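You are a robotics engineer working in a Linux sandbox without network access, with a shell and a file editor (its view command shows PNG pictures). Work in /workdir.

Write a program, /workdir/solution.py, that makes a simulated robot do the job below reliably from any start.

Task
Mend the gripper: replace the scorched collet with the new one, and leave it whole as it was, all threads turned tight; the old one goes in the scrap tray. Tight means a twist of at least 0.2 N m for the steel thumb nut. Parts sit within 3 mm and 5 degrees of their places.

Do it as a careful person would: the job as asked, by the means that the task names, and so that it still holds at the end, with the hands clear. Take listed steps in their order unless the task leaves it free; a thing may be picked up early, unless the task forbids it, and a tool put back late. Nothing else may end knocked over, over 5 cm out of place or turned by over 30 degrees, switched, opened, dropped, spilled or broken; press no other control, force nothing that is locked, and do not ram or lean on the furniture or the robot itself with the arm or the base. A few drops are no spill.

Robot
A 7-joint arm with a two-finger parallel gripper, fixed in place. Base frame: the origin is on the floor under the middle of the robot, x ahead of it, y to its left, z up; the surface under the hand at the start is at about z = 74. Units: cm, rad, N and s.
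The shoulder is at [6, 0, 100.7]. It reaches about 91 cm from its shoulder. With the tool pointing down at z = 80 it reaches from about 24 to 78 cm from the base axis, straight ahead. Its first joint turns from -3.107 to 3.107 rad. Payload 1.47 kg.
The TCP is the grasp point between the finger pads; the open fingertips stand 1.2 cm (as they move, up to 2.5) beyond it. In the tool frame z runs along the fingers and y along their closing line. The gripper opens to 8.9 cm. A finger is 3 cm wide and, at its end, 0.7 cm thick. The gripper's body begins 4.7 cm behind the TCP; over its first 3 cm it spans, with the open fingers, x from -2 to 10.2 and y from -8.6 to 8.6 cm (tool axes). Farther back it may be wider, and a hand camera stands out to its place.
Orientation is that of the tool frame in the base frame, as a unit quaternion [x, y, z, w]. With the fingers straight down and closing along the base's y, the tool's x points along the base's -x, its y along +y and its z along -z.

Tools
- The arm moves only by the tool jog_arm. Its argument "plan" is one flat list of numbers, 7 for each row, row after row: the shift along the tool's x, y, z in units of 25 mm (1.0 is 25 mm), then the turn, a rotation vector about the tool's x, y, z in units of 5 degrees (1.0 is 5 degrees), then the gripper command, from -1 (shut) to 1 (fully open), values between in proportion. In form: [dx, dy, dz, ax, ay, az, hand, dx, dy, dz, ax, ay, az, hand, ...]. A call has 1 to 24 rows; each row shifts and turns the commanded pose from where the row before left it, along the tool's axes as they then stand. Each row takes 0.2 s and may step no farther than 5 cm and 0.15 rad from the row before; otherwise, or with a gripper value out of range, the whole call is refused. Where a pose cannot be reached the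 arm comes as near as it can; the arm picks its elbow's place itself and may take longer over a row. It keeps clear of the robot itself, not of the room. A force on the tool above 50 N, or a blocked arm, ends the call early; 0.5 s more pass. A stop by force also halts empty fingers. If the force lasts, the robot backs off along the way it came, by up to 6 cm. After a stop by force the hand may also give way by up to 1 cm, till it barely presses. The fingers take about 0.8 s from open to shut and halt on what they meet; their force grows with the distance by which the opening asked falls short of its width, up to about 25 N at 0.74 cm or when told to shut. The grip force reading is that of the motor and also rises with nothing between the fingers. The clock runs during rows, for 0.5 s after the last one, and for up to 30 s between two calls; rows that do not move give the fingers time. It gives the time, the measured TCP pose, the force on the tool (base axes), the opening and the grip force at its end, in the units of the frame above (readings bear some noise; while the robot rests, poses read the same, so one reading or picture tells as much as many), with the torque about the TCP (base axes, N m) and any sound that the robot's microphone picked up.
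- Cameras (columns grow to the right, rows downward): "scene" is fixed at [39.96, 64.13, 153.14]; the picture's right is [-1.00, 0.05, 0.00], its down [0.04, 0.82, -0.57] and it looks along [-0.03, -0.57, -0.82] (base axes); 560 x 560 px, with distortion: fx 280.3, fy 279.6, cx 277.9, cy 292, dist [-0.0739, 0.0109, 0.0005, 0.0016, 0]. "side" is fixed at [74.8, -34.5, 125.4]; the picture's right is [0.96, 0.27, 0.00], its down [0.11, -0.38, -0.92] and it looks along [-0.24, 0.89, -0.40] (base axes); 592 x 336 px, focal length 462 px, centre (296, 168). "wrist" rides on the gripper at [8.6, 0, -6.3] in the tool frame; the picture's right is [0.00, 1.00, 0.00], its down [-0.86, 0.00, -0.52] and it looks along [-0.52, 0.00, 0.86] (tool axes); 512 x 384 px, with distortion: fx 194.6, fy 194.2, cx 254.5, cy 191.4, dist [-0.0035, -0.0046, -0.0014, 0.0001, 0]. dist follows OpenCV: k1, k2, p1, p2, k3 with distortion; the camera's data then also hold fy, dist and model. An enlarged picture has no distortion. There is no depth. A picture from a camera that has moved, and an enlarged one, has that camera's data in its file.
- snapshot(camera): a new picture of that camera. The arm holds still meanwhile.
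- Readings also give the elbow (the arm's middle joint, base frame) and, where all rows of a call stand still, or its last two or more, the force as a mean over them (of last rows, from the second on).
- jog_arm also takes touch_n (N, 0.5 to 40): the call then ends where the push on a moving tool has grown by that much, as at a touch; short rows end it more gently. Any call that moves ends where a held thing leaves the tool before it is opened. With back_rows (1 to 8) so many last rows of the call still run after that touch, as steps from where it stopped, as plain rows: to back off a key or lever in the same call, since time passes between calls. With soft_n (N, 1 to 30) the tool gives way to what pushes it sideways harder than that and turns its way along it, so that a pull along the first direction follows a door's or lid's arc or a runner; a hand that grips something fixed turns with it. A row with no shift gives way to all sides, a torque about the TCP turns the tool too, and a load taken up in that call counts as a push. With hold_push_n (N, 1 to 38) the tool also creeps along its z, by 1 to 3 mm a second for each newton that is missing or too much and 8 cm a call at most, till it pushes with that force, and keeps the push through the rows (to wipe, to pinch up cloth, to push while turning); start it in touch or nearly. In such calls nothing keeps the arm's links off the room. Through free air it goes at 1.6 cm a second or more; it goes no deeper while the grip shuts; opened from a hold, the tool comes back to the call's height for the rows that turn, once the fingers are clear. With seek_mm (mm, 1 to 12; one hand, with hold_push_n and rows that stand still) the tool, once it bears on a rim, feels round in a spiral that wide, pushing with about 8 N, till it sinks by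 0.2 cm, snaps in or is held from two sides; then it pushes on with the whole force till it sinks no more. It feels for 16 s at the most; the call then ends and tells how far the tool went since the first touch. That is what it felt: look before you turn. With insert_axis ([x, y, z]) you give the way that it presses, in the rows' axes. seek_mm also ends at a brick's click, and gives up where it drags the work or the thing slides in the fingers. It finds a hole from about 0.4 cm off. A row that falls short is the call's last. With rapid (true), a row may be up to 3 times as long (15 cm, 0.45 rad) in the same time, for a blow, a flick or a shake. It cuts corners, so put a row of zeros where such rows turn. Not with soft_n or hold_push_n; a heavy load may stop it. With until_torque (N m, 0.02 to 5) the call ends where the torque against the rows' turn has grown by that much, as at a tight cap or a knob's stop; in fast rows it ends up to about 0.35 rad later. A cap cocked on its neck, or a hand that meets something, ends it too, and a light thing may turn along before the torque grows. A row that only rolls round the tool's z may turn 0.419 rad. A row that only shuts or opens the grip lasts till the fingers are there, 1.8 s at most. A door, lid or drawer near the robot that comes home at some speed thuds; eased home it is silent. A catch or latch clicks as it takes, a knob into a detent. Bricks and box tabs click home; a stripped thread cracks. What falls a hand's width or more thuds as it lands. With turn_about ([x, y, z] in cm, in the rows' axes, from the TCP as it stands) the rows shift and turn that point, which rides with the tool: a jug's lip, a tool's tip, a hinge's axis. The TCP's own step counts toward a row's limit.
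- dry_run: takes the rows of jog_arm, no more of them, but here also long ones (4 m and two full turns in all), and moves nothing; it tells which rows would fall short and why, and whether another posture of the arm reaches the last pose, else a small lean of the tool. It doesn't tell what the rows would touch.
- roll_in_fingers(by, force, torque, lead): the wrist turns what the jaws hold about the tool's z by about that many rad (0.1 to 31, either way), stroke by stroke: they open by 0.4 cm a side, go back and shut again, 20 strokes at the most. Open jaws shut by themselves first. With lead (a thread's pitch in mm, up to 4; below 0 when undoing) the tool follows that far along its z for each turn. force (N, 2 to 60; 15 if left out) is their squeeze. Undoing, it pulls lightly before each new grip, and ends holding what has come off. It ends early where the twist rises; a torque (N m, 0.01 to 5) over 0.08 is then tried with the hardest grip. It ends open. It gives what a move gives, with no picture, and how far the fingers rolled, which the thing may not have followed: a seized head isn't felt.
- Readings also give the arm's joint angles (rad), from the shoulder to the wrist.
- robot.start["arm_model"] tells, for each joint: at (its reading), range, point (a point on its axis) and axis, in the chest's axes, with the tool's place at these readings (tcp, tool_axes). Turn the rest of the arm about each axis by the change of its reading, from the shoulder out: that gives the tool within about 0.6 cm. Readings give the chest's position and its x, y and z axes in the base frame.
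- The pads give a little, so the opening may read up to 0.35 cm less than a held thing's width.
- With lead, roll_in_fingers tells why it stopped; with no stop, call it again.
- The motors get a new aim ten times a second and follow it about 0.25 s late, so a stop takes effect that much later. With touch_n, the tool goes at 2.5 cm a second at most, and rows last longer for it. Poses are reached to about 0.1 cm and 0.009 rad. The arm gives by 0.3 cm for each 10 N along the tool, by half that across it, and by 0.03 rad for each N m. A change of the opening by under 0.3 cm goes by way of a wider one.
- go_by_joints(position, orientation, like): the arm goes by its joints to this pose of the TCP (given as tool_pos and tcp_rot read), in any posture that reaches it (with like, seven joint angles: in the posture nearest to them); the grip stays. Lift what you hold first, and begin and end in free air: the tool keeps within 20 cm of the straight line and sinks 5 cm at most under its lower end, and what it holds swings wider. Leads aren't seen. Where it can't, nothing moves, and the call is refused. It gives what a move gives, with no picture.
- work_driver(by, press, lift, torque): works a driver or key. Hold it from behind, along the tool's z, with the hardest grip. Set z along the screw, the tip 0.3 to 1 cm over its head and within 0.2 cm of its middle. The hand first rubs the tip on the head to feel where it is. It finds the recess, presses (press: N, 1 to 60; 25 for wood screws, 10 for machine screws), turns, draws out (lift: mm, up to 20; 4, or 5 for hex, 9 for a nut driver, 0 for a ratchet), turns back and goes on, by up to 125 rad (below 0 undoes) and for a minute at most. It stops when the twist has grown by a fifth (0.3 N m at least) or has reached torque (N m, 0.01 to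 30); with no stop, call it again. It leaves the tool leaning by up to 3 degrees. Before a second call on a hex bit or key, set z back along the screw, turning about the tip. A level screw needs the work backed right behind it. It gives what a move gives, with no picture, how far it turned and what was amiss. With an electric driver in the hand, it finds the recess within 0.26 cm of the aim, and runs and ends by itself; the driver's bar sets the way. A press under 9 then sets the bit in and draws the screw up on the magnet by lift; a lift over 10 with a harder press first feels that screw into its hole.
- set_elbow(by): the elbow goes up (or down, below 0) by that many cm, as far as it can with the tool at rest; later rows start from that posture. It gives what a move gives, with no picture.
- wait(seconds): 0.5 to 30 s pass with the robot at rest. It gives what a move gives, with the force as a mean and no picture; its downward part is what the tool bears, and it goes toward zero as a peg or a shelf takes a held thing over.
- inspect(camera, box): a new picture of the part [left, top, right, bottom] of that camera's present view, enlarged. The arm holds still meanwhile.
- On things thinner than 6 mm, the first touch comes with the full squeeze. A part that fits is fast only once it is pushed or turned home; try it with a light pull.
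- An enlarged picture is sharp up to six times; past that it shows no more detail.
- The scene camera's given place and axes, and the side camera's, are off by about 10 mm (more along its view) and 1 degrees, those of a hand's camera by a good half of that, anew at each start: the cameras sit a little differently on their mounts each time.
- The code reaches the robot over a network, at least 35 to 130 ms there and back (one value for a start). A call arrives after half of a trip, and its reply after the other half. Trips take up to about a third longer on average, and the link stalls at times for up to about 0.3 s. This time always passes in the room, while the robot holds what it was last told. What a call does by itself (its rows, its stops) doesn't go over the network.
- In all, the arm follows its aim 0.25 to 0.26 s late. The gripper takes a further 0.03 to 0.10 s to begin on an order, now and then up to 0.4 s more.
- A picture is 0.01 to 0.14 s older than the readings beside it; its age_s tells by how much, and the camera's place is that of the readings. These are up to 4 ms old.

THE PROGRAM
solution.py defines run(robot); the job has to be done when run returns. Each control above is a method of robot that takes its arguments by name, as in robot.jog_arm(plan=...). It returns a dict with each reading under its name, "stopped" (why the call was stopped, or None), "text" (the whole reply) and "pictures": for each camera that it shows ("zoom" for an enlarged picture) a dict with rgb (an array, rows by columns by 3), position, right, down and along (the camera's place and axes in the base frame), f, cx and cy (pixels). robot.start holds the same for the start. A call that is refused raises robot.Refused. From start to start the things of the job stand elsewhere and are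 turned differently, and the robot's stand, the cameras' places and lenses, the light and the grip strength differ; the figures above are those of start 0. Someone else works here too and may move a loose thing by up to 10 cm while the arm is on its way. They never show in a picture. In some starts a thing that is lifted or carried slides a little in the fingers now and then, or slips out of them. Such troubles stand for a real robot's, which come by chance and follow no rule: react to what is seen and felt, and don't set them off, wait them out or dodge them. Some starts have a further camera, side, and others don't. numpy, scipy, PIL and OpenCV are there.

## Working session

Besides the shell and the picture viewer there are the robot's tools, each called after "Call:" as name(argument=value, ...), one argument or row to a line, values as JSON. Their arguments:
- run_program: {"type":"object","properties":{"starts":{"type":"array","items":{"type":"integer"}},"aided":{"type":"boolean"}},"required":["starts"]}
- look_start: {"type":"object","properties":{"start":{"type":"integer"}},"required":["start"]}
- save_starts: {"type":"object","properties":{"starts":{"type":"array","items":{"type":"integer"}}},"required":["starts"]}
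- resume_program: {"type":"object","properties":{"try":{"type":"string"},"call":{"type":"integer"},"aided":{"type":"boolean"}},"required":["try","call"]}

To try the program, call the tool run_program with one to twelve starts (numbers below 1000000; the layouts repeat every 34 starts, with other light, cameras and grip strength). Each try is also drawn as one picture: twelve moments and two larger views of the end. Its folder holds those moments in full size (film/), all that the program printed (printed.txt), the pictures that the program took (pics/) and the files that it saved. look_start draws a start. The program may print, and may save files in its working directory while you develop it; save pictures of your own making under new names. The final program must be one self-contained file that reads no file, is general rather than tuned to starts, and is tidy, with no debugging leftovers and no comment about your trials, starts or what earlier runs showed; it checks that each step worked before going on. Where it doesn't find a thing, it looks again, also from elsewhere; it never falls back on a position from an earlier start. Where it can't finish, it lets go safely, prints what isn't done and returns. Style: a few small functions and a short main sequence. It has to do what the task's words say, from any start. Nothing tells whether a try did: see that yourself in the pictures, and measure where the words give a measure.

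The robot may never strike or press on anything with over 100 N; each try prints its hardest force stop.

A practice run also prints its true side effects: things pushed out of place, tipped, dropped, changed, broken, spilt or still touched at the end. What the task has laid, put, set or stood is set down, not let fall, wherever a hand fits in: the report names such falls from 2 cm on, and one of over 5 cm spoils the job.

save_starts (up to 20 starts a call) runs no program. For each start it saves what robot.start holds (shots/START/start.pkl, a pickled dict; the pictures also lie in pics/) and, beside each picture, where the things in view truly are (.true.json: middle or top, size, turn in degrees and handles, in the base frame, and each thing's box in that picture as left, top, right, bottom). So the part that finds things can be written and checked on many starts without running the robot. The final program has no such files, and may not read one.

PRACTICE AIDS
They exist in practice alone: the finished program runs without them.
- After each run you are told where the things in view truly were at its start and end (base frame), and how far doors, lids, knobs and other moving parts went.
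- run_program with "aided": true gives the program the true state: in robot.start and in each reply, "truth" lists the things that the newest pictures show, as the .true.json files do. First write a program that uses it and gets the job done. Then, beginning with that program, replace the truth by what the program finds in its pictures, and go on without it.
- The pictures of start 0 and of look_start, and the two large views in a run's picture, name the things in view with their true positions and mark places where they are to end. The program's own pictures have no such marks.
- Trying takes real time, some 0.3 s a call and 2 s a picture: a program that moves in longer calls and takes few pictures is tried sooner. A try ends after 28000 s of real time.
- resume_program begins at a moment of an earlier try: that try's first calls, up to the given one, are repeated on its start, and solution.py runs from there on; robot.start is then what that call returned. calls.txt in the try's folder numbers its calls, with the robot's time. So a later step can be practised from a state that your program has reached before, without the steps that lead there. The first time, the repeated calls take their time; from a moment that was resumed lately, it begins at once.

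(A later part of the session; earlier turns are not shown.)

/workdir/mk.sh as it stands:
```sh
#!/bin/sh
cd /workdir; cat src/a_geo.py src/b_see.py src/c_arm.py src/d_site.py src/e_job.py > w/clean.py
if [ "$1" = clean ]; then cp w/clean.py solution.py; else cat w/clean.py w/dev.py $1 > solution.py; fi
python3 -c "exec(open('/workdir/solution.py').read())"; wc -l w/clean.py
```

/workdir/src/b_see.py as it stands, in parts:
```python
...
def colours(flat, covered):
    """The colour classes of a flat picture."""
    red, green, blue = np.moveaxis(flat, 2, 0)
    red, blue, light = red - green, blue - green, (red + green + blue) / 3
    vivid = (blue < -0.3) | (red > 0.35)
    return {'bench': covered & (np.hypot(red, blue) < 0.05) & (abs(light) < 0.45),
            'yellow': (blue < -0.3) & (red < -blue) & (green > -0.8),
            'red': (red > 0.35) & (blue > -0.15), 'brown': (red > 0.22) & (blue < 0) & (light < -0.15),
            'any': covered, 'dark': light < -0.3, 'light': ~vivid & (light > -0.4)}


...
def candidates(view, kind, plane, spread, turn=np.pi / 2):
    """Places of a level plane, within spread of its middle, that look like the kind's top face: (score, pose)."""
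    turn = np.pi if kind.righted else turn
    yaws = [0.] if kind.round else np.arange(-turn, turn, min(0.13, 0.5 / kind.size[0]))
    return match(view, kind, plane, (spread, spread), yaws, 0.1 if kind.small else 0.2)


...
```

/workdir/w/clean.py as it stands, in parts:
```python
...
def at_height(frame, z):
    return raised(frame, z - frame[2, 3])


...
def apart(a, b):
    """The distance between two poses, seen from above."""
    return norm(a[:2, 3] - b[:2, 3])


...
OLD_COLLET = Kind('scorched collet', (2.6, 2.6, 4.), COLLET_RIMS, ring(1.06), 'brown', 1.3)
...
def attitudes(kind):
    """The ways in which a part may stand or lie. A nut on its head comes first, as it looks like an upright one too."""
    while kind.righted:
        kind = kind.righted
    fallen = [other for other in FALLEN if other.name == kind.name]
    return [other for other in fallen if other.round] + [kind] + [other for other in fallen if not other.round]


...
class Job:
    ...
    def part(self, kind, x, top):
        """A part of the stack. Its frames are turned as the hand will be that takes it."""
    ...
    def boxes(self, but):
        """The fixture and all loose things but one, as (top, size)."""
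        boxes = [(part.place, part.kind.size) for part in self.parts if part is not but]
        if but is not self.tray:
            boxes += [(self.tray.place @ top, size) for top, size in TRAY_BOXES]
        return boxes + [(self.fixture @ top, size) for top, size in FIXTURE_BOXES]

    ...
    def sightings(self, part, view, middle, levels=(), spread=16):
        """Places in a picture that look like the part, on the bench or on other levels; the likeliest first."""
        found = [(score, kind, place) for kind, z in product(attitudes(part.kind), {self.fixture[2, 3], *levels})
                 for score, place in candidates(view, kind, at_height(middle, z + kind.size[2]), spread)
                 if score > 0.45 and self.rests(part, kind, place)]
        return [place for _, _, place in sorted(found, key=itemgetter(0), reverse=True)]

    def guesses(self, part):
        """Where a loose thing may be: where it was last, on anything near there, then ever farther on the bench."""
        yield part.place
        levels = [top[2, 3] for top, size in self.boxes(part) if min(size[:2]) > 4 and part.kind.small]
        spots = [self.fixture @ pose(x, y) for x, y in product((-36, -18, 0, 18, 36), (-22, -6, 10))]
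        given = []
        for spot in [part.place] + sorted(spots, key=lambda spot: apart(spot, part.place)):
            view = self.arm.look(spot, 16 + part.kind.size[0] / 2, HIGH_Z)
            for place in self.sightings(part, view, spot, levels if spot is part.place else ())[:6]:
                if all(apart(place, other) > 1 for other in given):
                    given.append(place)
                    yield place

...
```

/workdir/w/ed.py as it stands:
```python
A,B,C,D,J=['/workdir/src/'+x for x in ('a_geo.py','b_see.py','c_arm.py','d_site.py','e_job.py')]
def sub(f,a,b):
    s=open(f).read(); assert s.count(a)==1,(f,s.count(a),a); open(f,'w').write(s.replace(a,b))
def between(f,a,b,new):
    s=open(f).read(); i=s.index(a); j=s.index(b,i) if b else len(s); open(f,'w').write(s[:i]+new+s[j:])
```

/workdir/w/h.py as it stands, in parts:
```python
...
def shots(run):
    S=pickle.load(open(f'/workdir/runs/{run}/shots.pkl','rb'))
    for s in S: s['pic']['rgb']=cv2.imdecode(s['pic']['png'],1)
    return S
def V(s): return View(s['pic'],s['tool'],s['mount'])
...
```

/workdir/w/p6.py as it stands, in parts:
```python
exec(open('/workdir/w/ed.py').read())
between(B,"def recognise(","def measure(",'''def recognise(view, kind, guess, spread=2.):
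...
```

```bash
cd /workdir && cat > w/p26.py <<'E'
exec(open('/workdir/w/ed.py').read())
sub(B,"""            'red': (red > 0.35) & (blue > -0.15), 'brown': (red > 0.22) & (blue < 0) & (light < -0.15),
""","""            'brown': (red > 0.22) & (blue < 0) & (blue > -1.3 * red) & (light < -0.15),
            'red': (red > 0.35) & (blue > -0.15),
""")
sub(J,"""        \"\"\"Where a loose thing may be: where it was last, on anything near there, then ever farther on the bench.\"\"\"
        yield part.place
        levels = [top[2, 3] for top, size in self.boxes(part) if min(size[:2]) > 4 and part.kind.small]
""","""        \"\"\"Where a loose thing may be: where it was last, then ever farther off, on the bench or on what lies there.\"\"\"
        yield part.place
        shelves = [top for top, size in self.boxes(part) if min(size[:2]) > 4 and part.kind.small]
""")
sub(J,"""            for place in self.sightings(part, view, spot, levels if spot is part.place else ())[:6]:
""","""            levels = [top[2, 3] for top in shelves if apart(top, spot) < 22]
            for place in self.sightings(part, view, spot, levels)[:6]:
""")
E
python3 w/p26.py && ./mk.sh && cat > w/e9.py <<'E'
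exec(open('/workdir/w/h.py').read())
S=shots('025_start27')
for i in (28,31,32):
    v=V(S[i])
    for kind in attitudes(OLD_COLLET):
        for z in (74.02,74.82):
            print(i,kind.righted is not None,z,['%.2f %s'%(a,b[:3,3]) for a,b in candidates(v,kind,at_height(S[i]['place'],z+kind.size[2]),16 if i==31 else 2)[:3]])
E
python3 w/e9.py
```

```text
1056 w/clean.py
28 False 74.02 ['0.10 [ 45.95 -35.21  78.02]', '0.01 [ 47.05 -36.    78.02]', '0.00 [ 44.95 -36.11  78.02]']
28 False 74.82 ['0.08 [ 45.75 -35.21  78.82]', '0.05 [ 46.55 -36.3   78.82]', '0.00 [ 47.65 -35.4   78.82]']
28 True 74.02 ['0.05 [ 46.35 -35.7   75.47]', '0.01 [ 47.65 -35.8   75.47]', '0.01 [ 44.95 -35.81  75.47]']
28 True 74.82 ['0.07 [ 46.55 -36.    76.27]', '0.02 [ 45.35 -35.31  76.27]', '0.02 [ 46.55 -34.6   76.27]']
31 False 74.02 ['0.28 [ 37.   -15.63  78.02]', '0.20 [ 35.71 -17.33  78.02]', '0.12 [ 37.51 -18.23  78.02]']
31 False 74.82 ['0.28 [ 37.21 -16.13  78.82]', '0.21 [ 35.71 -17.53  78.82]', '0.15 [ 37.81 -18.12  78.82]']
31 True 74.02 ['0.57 [ 35.91 -16.13  75.47]', '0.38 [ 35.71 -17.73  75.47]', '0.35 [ 37.31 -17.33  75.47]']
31 True 74.82 ['0.64 [ 35.91 -16.23  76.27]', '0.37 [ 35.81 -17.73  76.27]', '0.36 [ 37.41 -17.23  76.27]']
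32 False 74.02 ['0.11 [ 45.75 -35.31  78.02]', '0.05 [ 46.66 -36.4   78.02]', '0.00 [ 47.05 -34.4   78.02]']
32 False 74.82 ['0.12 [ 45.65 -35.11  78.82]', '0.03 [ 46.35 -36.2   78.82]', '0.00 [ 44.95 -36.21  78.82]']
32 True 74.02 ['0.07 [ 46.35 -35.8   75.47]', '0.01 [ 47.56 -36.4   75.47]', '0.01 [ 45.95 -34.51  75.47]']
32 True 74.82 ['0.07 [ 46.35 -35.6   76.27]', '0.02 [ 45.25 -36.31  76.27]', '0.02 [ 47.55 -36.2   76.27]']
```

Call:
run_program(
  starts=[102,103,104,105,106,107,108,109,110,111,112,113],
  aided=true,
)

```text
start 102: the program ran to its end; ended at 1323 s after 691 calls; force stops 0; side effects: none; picture: runs/026_start102/film.png
truly, at the start (base frame, cm): collet middle [60.2, 32.5, 81.8], turned -45.0 degrees; new collet middle [75.6, 43.0, 76.0], turned -157.0 degrees; collet middle [65.3, 27.4, 81.8], turned -45.0 degrees; collet middle [67.8, 24.8, 81.8], turned -45.0 degrees; silver keeper plate middle [64.0, 28.6, 80.6], turned -45.0 degrees; black stripper plate middle [64.0, 28.6, 83.4], turned -45.0 degrees; white spacer middle [57.8, 34.9, 82.0], turned -45.0 degrees; steel thumb nut middle [57.8, 34.9, 84.5], turned -45.0 degrees; steel thumb nut middle [70.2, 22.4, 84.5], turned -45.0 degrees; scorched collet middle [62.7, 29.9, 81.8], turned -45.0 degrees; scrap top [42.1, 46.1, 74.4], turned -74.0 degrees; scrap tray middle [42.1, 46.1, 75.5], turned -74.0 degrees
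truly, at the end (base frame, cm): collet middle [60.2, 32.5, 81.8], turned -45.0 degrees; new collet middle [62.8, 29.9, 81.8], turned 103.0 degrees; collet middle [65.3, 27.4, 81.8], turned -45.0 degrees; collet middle [67.8, 24.8, 81.8], turned -45.0 degrees; silver keeper plate middle [64.1, 28.6, 80.6], turned -45.0 degrees; black stripper plate middle [64.1, 28.6, 83.4], turned -45.0 degrees; white spacer middle [57.8, 34.9, 82.0], turned -45.0 degrees; steel thumb nut middle [57.8, 34.9, 84.5], turned -48.0 degrees; steel thumb nut middle [70.2, 22.4, 84.5], turned -98.0 degrees; scorched collet middle [42.1, 46.1, 76.4], turned 51.0 degrees; scrap top [42.1, 46.1, 74.4], turned -74.0 degrees; scrap tray middle [42.1, 46.1, 75.5], turned -74.0 degrees

start 103: the program ran to its end; ended at 1551 s after 816 calls; force stops 0; side effects: none; picture: runs/026_start103/film.png
truly, at the start (base frame, cm): collet middle [60.5, -9.6, 81.8], turned -90.0 degrees; new collet middle [71.0, -11.0, 76.0], turned 139.0 degrees; collet middle [60.5, -16.8, 81.8], turned -90.0 degrees; collet middle [60.5, -20.4, 81.8], turned -90.0 degrees; silver keeper plate middle [60.5, -15.0, 80.6], turned -90.0 degrees; black stripper plate middle [60.5, -15.0, 83.4], turned -90.0 degrees; white spacer middle [60.5, -6.2, 82.0], turned -90.0 degrees; steel thumb nut middle [60.5, -6.2, 84.5], turned -90.0 degrees; steel thumb nut middle [60.5, -23.8, 84.5], turned -90.0 degrees; scorched collet middle [60.5, -13.2, 81.8], turned -90.0 degrees; scrap top [62.1, 6.3, 74.4], turned -100.0 degrees; scrap tray middle [62.1, 6.3, 75.5], turned -100.0 degrees
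truly, at the end (base frame, cm): collet middle [60.5, -9.6, 81.8], turned -90.0 degrees; new collet middle [60.5, -13.2, 81.8], turned -99.0 degrees; collet middle [60.5, -16.8, 81.8], turned -90.0 degrees; collet middle [60.5, -20.4, 81.8], turned -90.0 degrees; silver keeper plate middle [60.5, -15.1, 80.6], turned -90.0 degrees; black stripper plate middle [60.5, -14.9, 83.4], turned -90.0 degrees; white spacer middle [60.6, -6.2, 82.0], turned -90.0 degrees; steel thumb nut middle [60.5, -6.2, 84.5], turned -94.0 degrees; steel thumb nut middle [60.5, -23.8, 84.5], turned -168.0 degrees; scorched collet middle [62.1, 6.4, 76.4], turned -174.0 degrees; scrap top [62.1, 6.3, 74.4], turned -100.0 degrees; scrap tray middle [62.1, 6.3, 75.5], turned -100.0 degrees; leaflet middle [90.4, -14.5, 87.3], turned -80.0 degrees

start 104: the program ran to its end; ended at 1340 s after 693 calls; force stops 0; side effects: none; picture: runs/026_start104/film.png
truly, at the start (base frame, cm): collet middle [60.2, 32.5, 81.8], turned -45.0 degrees; new collet middle [81.7, 22.8, 76.0], turned -35.0 degrees; collet middle [65.3, 27.4, 81.8], turned -45.0 degrees; collet middle [67.8, 24.8, 81.8], turned -45.0 degrees; silver keeper plate middle [64.0, 28.6, 80.6], turned -45.0 degrees; black stripper plate middle [64.0, 28.6, 83.4], turned -45.0 degrees; white spacer middle [57.8, 34.9, 82.0], turned -45.0 degrees; white spacer middle [70.2, 22.4, 82.0], turned -45.0 degrees; steel thumb nut middle [57.8, 34.9, 84.5], turned -45.0 degrees; steel thumb nut middle [70.2, 22.4, 84.5], turned -45.0 degrees; scorched collet middle [62.7, 29.9, 81.8], turned -45.0 degrees; scrap top [41.3, 48.1, 74.4], turned -31.0 degrees; scrap tray middle [41.3, 48.1, 75.5], turned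 -31.0 degrees
truly, at the end (base frame, cm): collet middle [60.2, 32.4, 81.8], turned -45.0 degrees; new collet middle [62.7, 30.0, 81.8], turned -96.0 degrees; collet middle [65.3, 27.4, 81.8], turned -45.0 degrees; collet middle [67.8, 24.8, 81.8], turned -45.0 degrees; silver keeper plate middle [64.1, 28.6, 80.6], turned -45.0 degrees; black stripper plate middle [64.0, 28.6, 83.4], turned -45.0 degrees; white spacer middle [57.7, 34.9, 82.0], turned -45.0 degrees; white spacer middle [70.2, 22.4, 82.0], turned -70.0 degrees; steel thumb nut middle [57.8, 34.9, 84.5], turned -43.0 degrees; steel thumb nut middle [70.2, 22.4, 84.5], turned -121.0 degrees; scorched collet middle [41.3, 48.1, 76.4], turned 54.0 degrees; scrap top [41.3, 48.1, 74.4], turned -31.0 degrees; scrap tray middle [41.3, 48.1, 75.5], turned -31.0 degrees

start 105: the program ran to its end; ended at 1340 s after 684 calls; force stops 0; side effects: none; picture: runs/026_start105/film.png
truly, at the start (base frame, cm): collet middle [60.5, -19.6, 81.8], turned -90.0 degrees; new collet middle [54.6, -47.8, 76.0], turned -165.0 degrees; collet middle [60.5, -26.8, 81.8], turned -90.0 degrees; collet middle [60.5, -30.4, 81.8], turned -90.0 degrees; silver keeper plate middle [60.5, -25.0, 80.6], turned -90.0 degrees; black stripper plate middle [60.5, -25.0, 83.4], turned -90.0 degrees; white spacer middle [60.5, -33.8, 82.0], turned -90.0 degrees; steel thumb nut middle [60.5, -16.2, 84.5], turned -90.0 degrees; steel thumb nut middle [60.5, -33.8, 84.5], turned -90.0 degrees; scorched collet middle [60.5, -23.2, 81.8], turned -90.0 degrees; scrap top [69.7, 2.1, 74.4], turned -99.0 degrees
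truly, at the end (base frame, cm): collet middle [60.5, -19.6, 81.8], turned -90.0 degrees; new collet middle [60.6, -23.2, 81.8], turned 150.0 degrees; collet middle [60.5, -26.8, 81.8], turned -90.0 degrees; collet middle [60.5, -30.4, 81.8], turned -90.0 degrees; silver keeper plate middle [60.5, -25.0, 80.6], turned -90.0 degrees; black stripper plate middle [60.6, -25.0, 83.4], turned -90.0 degrees; white spacer middle [60.5, -16.2, 82.0], turned -90.0 degrees; white spacer middle [60.6, -33.8, 82.0], turned -90.0 degrees; steel thumb nut middle [60.5, -16.2, 84.5], turned -102.0 degrees; steel thumb nut middle [60.5, -33.8, 84.5], turned -164.0 degrees; scorched collet middle [69.7, 2.2, 76.4], turned 2.0 degrees; scrap top [69.7, 2.1, 74.4], turned -99.0 degrees; scrap tray middle [69.7, 2.1, 75.5], turned -99.0 degrees

start 106: the program ran to its end; ended at 1323 s after 676 calls; force stops 0; side effects: none; picture: runs/026_start106/film.png
truly, at the start (base frame, cm): collet middle [56.6, 36.0, 81.8], turned -45.0 degrees; new collet middle [63.6, 14.9, 76.0], turned 13.0 degrees; collet middle [61.7, 30.9, 81.8], turned -45.0 degrees; collet middle [64.3, 28.4, 81.8], turned -45.0 degrees; silver keeper plate middle [60.5, 32.2, 80.6], turned -45.0 degrees; black stripper plate middle [60.5, 32.2, 83.4], turned -45.0 degrees; white spacer middle [54.2, 38.4, 82.0], turned -45.0 degrees; white spacer middle [66.7, 26.0, 82.0], turned -45.0 degrees; steel thumb nut middle [54.2, 38.4, 84.5], turned -45.0 degrees; steel thumb nut middle [66.7, 26.0, 84.5], turned -45.0 degrees; scorched collet middle [59.2, 33.4, 81.8], turned -45.0 degrees; scrap top [38.6, 46.0, 74.4], turned -72.0 degrees; scrap tray middle [38.6, 46.0, 75.5], turned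 -72.0 degrees
truly, at the end (base frame, cm): collet middle [56.6, 36.0, 81.8], turned -45.0 degrees; new collet middle [59.1, 33.5, 81.8], turned -47.0 degrees; collet middle [61.7, 30.9, 81.8], turned -45.0 degrees; collet middle [64.3, 28.3, 81.8], turned -45.0 degrees; silver keeper plate middle [60.5, 32.2, 80.6], turned -45.0 degrees; black stripper plate middle [60.5, 32.2, 83.4], turned -45.0 degrees; white spacer middle [54.2, 38.4, 82.0], turned -45.0 degrees; white spacer middle [66.7, 26.0, 82.0], turned -45.0 degrees; steel thumb nut middle [54.2, 38.4, 84.5], turned -47.0 degrees; steel thumb nut middle [66.7, 25.9, 84.5], turned -112.0 degrees; scorched collet middle [38.7, 46.1, 76.4], turned 54.0 degrees; scrap top [38.6, 46.0, 74.4], turned -72.0 degrees; scrap tray middle [38.6, 46.0, 75.5], turned -72.0 degrees; leaflet middle [74.0, 53.2, 87.3], turned -43.0 degrees

start 107: the program ran to its end; ended at 1318 s after 686 calls; force stops 0; side effects: none; picture: runs/026_start107/film.png
truly, at the start (base frame, cm): collet middle [60.5, -4.6, 81.8], turned -90.0 degrees; new collet middle [74.1, -20.9, 76.0], turned -122.0 degrees; collet middle [60.5, -11.8, 81.8], turned -90.0 degrees; collet middle [60.5, -15.4, 81.8], turned -90.0 degrees; silver keeper plate middle [60.5, -10.0, 80.6], turned -90.0 degrees; black stripper plate middle [60.5, -10.0, 83.4], turned -90.0 degrees; white spacer middle [60.5, -1.2, 82.0], turned -90.0 degrees; white spacer middle [60.5, -18.8, 82.0], turned -90.0 degrees; steel thumb nut middle [60.5, -1.2, 84.5], turned -90.0 degrees; steel thumb nut middle [60.5, -18.8, 84.5], turned -90.0 degrees; scorched collet middle [60.5, -8.2, 81.8], turned -90.0 degrees; scrap top [53.8, 16.7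, 74.4], turned -98.0 degrees
truly, at the end (base frame, cm): collet middle [60.5, -4.6, 81.8], turned -90.0 degrees; new collet middle [60.6, -8.2, 81.8], turned 43.0 degrees; collet middle [60.5, -11.8, 81.8], turned -90.0 degrees; collet middle [60.5, -15.4, 81.8], turned -90.0 degrees; silver keeper plate middle [60.5, -10.1, 80.6], turned -90.0 degrees; black stripper plate middle [60.6, -10.1, 83.4], turned -90.0 degrees; white spacer middle [60.5, -1.2, 82.0], turned -90.0 degrees; white spacer middle [60.6, -18.8, 81.9], turned -90.0 degrees; steel thumb nut middle [60.5, -1.2, 84.5], turned -88.0 degrees; steel thumb nut middle [60.5, -18.8, 84.5], turned -168.0 degrees; scorched collet middle [53.9, 16.8, 76.4], turned -160.0 degrees; scrap top [53.8, 16.7, 74.4], turned -98.0 degrees; scrap tray middle [53.8, 16.7, 75.5], turned -98.0 degrees

start 108: the program ran to its end; ended at 1298 s after 663 calls; force stops 0; side effects: none; picture: runs/026_start108/film.png
truly, at the start (base frame, cm): collet middle [53.1, 46.6, 81.8], turned -45.0 degrees; new collet middle [63.5, 47.3, 76.0], turned -4.0 degrees; collet middle [58.2, 41.5, 81.8], turned -45.0 degrees; collet middle [60.7, 39.0, 81.8], turned -45.0 degrees; silver keeper plate middle [56.9, 42.8, 80.6], turned -45.0 degrees; black stripper plate middle [56.9, 42.8, 83.4], turned -45.0 degrees; white spacer middle [63.1, 36.6, 82.0], turned -45.0 degrees; steel thumb nut middle [50.7, 49.0, 84.5], turned -45.0 degrees; steel thumb nut middle [63.1, 36.6, 84.5], turned -45.0 degrees; scorched collet middle [55.6, 44.1, 81.8], turned -45.0 degrees; scrap top [40.2, 59.7, 74.4], turned -63.0 degrees
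truly, at the end (base frame, cm): collet middle [53.1, 46.6, 81.8], turned -45.0 degrees; new collet middle [55.7, 44.1, 81.8], turned -89.0 degrees; collet middle [58.2, 41.5, 81.8], turned -45.0 degrees; collet middle [60.7, 38.9, 81.8], turned -45.0 degrees; silver keeper plate middle [57.0, 42.7, 80.6], turned -45.0 degrees; black stripper plate middle [57.0, 42.8, 83.4], turned -45.0 degrees; white spacer middle [63.1, 36.6, 82.0], turned -46.0 degrees; steel thumb nut middle [50.7, 49.0, 84.5], turned -44.0 degrees; steel thumb nut middle [63.1, 36.6, 84.5], turned -123.0 degrees; scorched collet middle [40.1, 59.7, 76.4], turned 60.0 degrees; scrap top [40.2, 59.7, 74.4], turned -63.0 degrees; scrap tray middle [40.2, 59.7, 75.5], turned -63.0 degrees

start 109: the program ran to its end; ended at 1385 s after 683 calls; force stops 0; side effects: none; picture: runs/026_start109/film.png
truly, at the start (base frame, cm): collet middle [60.5, -14.6, 81.8], turned -90.0 degrees; new collet middle [57.9, -37.5, 76.0], turned 109.0 degrees; collet middle [60.5, -21.8, 81.8], turned -90.0 degrees; collet middle [60.5, -25.4, 81.8], turned -90.0 degrees; silver keeper plate middle [60.5, -20.0, 80.6], turned -90.0 degrees; black stripper plate middle [60.5, -20.0, 83.4], turned -90.0 degrees; white spacer middle [60.5, -11.2, 82.0], turned -90.0 degrees; steel thumb nut middle [60.5, -11.2, 84.5], turned -90.0 degrees; steel thumb nut middle [60.5, -28.8, 84.5], turned -90.0 degrees; scorched collet middle [60.5, -18.2, 81.8], turned -90.0 degrees; scrap top [53.1, 8.1, 74.4], turned -62.0 degrees; scrap tray middle [53.1, 8.1, 75.5], turned -62.0 degrees
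truly, at the end (base frame, cm): collet middle [60.5, -14.6, 81.8], turned -90.0 degrees; new collet middle [60.5, -18.2, 81.8], turned -114.0 degrees; collet middle [60.5, -21.8, 81.8], turned -90.0 degrees; collet middle [60.5, -25.4, 81.8], turned -90.0 degrees; silver keeper plate middle [60.5, -20.0, 80.6], turned -90.0 degrees; black stripper plate middle [60.6, -20.0, 83.4], turned -90.0 degrees; white spacer middle [60.6, -11.2, 82.0], turned -90.0 degrees; steel thumb nut middle [60.5, -11.2, 84.5], turned -93.0 degrees; steel thumb nut middle [60.5, -28.8, 84.5], turned -154.0 degrees; scorched collet middle [53.2, 7.9, 76.4], turned -170.0 degrees; scrap top [53.1, 8.1, 74.4], turned -62.0 degrees; scrap tray middle [53.1, 8.1, 75.5], turned -62.0 degrees; leaflet middle [89.9, -11.4, 87.3], turned -72.0 degrees

start 110: the program ran to its end; ended at 1599 s after 772 calls; force stops 0; side effects: none; picture: runs/026_start110/film.png
truly, at the start (base frame, cm): collet middle [60.5, -24.6, 81.8], turned -90.0 degrees; new collet middle [68.1, -37.8, 76.0], turned 137.0 degrees; collet middle [60.5, -31.8, 81.8], turned -90.0 degrees; collet middle [60.5, -35.4, 81.8], turned -90.0 degrees; silver keeper plate middle [60.5, -30.0, 80.6], turned -90.0 degrees; black stripper plate middle [60.5, -30.0, 83.4], turned -90.0 degrees; white spacer middle [60.5, -38.8, 82.0], turned -90.0 degrees; steel thumb nut middle [60.5, -21.2, 84.5], turned -90.0 degrees; steel thumb nut middle [60.5, -38.8, 84.5], turned -90.0 degrees; scorched collet middle [60.5, -28.2, 81.8], turned -90.0 degrees; scrap top [63.7, 1.3, 74.4], turned -116.0 degrees; scrap tray middle [63.7, 1.3, 75.5], turned -116.0 degrees
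truly, at the end (base frame, cm): collet middle [60.5, -24.6, 81.8], turned -90.0 degrees; new collet middle [60.5, -28.2, 81.8], turned -125.0 degrees; collet middle [60.5, -31.8, 81.8], turned -90.0 degrees; collet middle [60.5, -35.4, 81.8], turned -90.0 degrees; silver keeper plate middle [60.5, -30.0, 80.6], turned -90.0 degrees; black stripper plate middle [60.6, -30.0, 83.4], turned -90.0 degrees; white spacer middle [60.5, -21.2, 82.0], turned -68.0 degrees; white spacer middle [60.6, -38.8, 82.0], turned -90.0 degrees; steel thumb nut middle [60.5, -21.2, 84.5], turned -84.0 degrees; steel thumb nut middle [60.5, -38.8, 84.5], turned -168.0 degrees; scorched collet middle [63.8, 1.3, 76.4], turned -179.0 degrees; scrap top [63.7, 1.3, 74.4], turned -116.0 degrees; scrap tray middle [63.7, 1.3, 75.5], turned -116.0 degrees; leaflet middle [83.2, -22.1, 87.3], turned -90.0 degrees

start 111: the program ran to its end; ended at 1308 s after 671 calls; force stops 0; side effects: none; picture: runs/026_start111/film.png
truly, at the start (base frame, cm): collet middle [60.2, 32.5, 81.8], turned -45.0 degrees; new collet middle [68.9, 39.2, 76.0], turned -57.0 degrees; collet middle [65.3, 27.4, 81.8], turned -45.0 degrees; collet middle [67.8, 24.8, 81.8], turned -45.0 degrees; silver keeper plate middle [64.0, 28.6, 80.6], turned -45.0 degrees; black stripper plate middle [64.0, 28.6, 83.4], turned -45.0 degrees; white spacer middle [70.2, 22.4, 82.0], turned -45.0 degrees; steel thumb nut middle [57.8, 34.9, 84.5], turned -45.0 degrees; steel thumb nut middle [70.2, 22.4, 84.5], turned -45.0 degrees; scorched collet middle [62.7, 29.9, 81.8], turned -45.0 degrees; scrap top [43.4, 48.0, 74.4], turned -12.0 degrees
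truly, at the end (base frame, cm): collet middle [60.2, 32.4, 81.8], turned -45.0 degrees; new collet middle [62.7, 30.0, 81.8], turned -180.0 degrees; collet middle [65.2, 27.3, 81.8], turned -45.0 degrees; collet middle [67.8, 24.8, 81.8], turned -45.0 degrees; silver keeper plate middle [64.1, 28.7, 80.6], turned -45.0 degrees; black stripper plate middle [64.0, 28.7, 83.4], turned -45.0 degrees; white spacer middle [57.8, 34.8, 82.0], turned -45.0 degrees; white spacer middle [70.2, 22.4, 82.0], turned -45.0 degrees; steel thumb nut middle [57.8, 34.9, 84.5], turned -56.0 degrees; steel thumb nut middle [70.2, 22.4, 84.5], turned -125.0 degrees; scorched collet middle [43.4, 48.0, 76.4], turned 52.0 degrees; scrap top [43.4, 48.0, 74.4], turned -12.0 degrees; scrap tray middle [43.4, 48.0, 75.5], turned -12.0 degrees

start 112: the program ran to its end; ended at 1378 s after 692 calls; force stops 0; side effects: none; picture: runs/026_start112/film.png
truly, at the start (base frame, cm): collet middle [56.6, 43.1, 81.8], turned -45.0 degrees; new collet middle [61.2, 55.7, 76.0], turned -105.0 degrees; collet middle [61.7, 38.0, 81.8], turned -45.0 degrees; collet middle [64.3, 35.4, 81.8], turned -45.0 degrees; silver keeper plate middle [60.5, 39.2, 80.6], turned -45.0 degrees; black stripper plate middle [60.5, 39.2, 83.4], turned -45.0 degrees; white spacer middle [66.7, 33.0, 82.0], turned -45.0 degrees; steel thumb nut middle [54.2, 45.5, 84.5], turned -45.0 degrees; steel thumb nut middle [66.7, 33.0, 84.5], turned -45.0 degrees; scorched collet middle [59.2, 40.5, 81.8], turned -45.0 degrees; scrap top [46.6, 59.5, 74.4], turned -10.0 degrees; scrap tray middle [46.6, 59.5, 75.5], turned -10.0 degrees
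truly, at the end (base frame, cm): collet middle [56.6, 43.1, 81.8], turned -45.0 degrees; new collet middle [59.2, 40.6, 81.8], turned -15.0 degrees; collet middle [61.7, 38.0, 81.8], turned -45.0 degrees; collet middle [64.3, 35.4, 81.8], turned -45.0 degrees; silver keeper plate middle [60.5, 39.3, 80.6], turned -45.0 degrees; black stripper plate middle [60.5, 39.3, 83.4], turned -45.0 degrees; white spacer middle [66.7, 33.0, 82.0], turned -45.0 degrees; steel thumb nut middle [54.2, 45.5, 84.5], turned -47.0 degrees; steel thumb nut middle [66.7, 33.0, 84.5], turned -108.0 degrees; scorched collet middle [46.9, 59.8, 76.4], turned -124.0 degrees; scrap top [46.6, 59.5, 74.4], turned -10.0 degrees; scrap tray middle [46.6, 59.5, 75.5], turned -10.0 degrees

start 113: the program ran to its end; ended at 1451 s after 739 calls; force stops 0; side effects: none; picture: runs/026_start113/film.png
truly, at the start (base frame, cm): collet middle [53.1, 39.5, 81.8], turned -45.0 degrees; new collet middle [84.5, 26.3, 76.0], turned 7.0 degrees; collet middle [58.2, 34.4, 81.8], turned -45.0 degrees; collet middle [60.7, 31.9, 81.8], turned -45.0 degrees; silver keeper plate middle [56.9, 35.7, 80.6], turned -45.0 degrees; black stripper plate middle [56.9, 35.7, 83.4], turned -45.0 degrees; white spacer middle [50.7, 41.9, 82.0], turned -45.0 degrees; steel thumb nut middle [50.7, 41.9, 84.5], turned -45.0 degrees; steel thumb nut middle [63.1, 29.5, 84.5], turned -45.0 degrees; scorched collet middle [55.6, 37.0, 81.8], turned -45.0 degrees; scrap top [46.4, 54.3, 74.4], turned -47.0 degrees
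truly, at the end (base frame, cm): collet middle [53.1, 39.5, 81.8], turned -45.0 degrees; new collet middle [55.7, 37.0, 81.8], turned 24.0 degrees; collet middle [58.2, 34.4, 81.8], turned -45.0 degrees; collet middle [60.7, 31.9, 81.8], turned -45.0 degrees; silver keeper plate middle [57.0, 35.7, 80.6], turned -45.0 degrees; black stripper plate middle [57.0, 35.7, 83.4], turned -45.0 degrees; white spacer middle [50.7, 41.9, 82.0], turned -45.0 degrees; steel thumb nut middle [50.7, 41.9, 84.5], turned -163.0 degrees; steel thumb nut middle [63.1, 29.5, 84.5], turned -130.0 degrees; scorched collet middle [46.3, 54.4, 76.4], turned -127.0 degrees; scrap top [46.4, 54.3, 74.4], turned -47.0 degrees; scrap tray middle [46.4, 54.3, 75.5], turned -47.0 degrees; leaflet middle [67.1, 62.9, 87.3], turned -51.0 degrees
```

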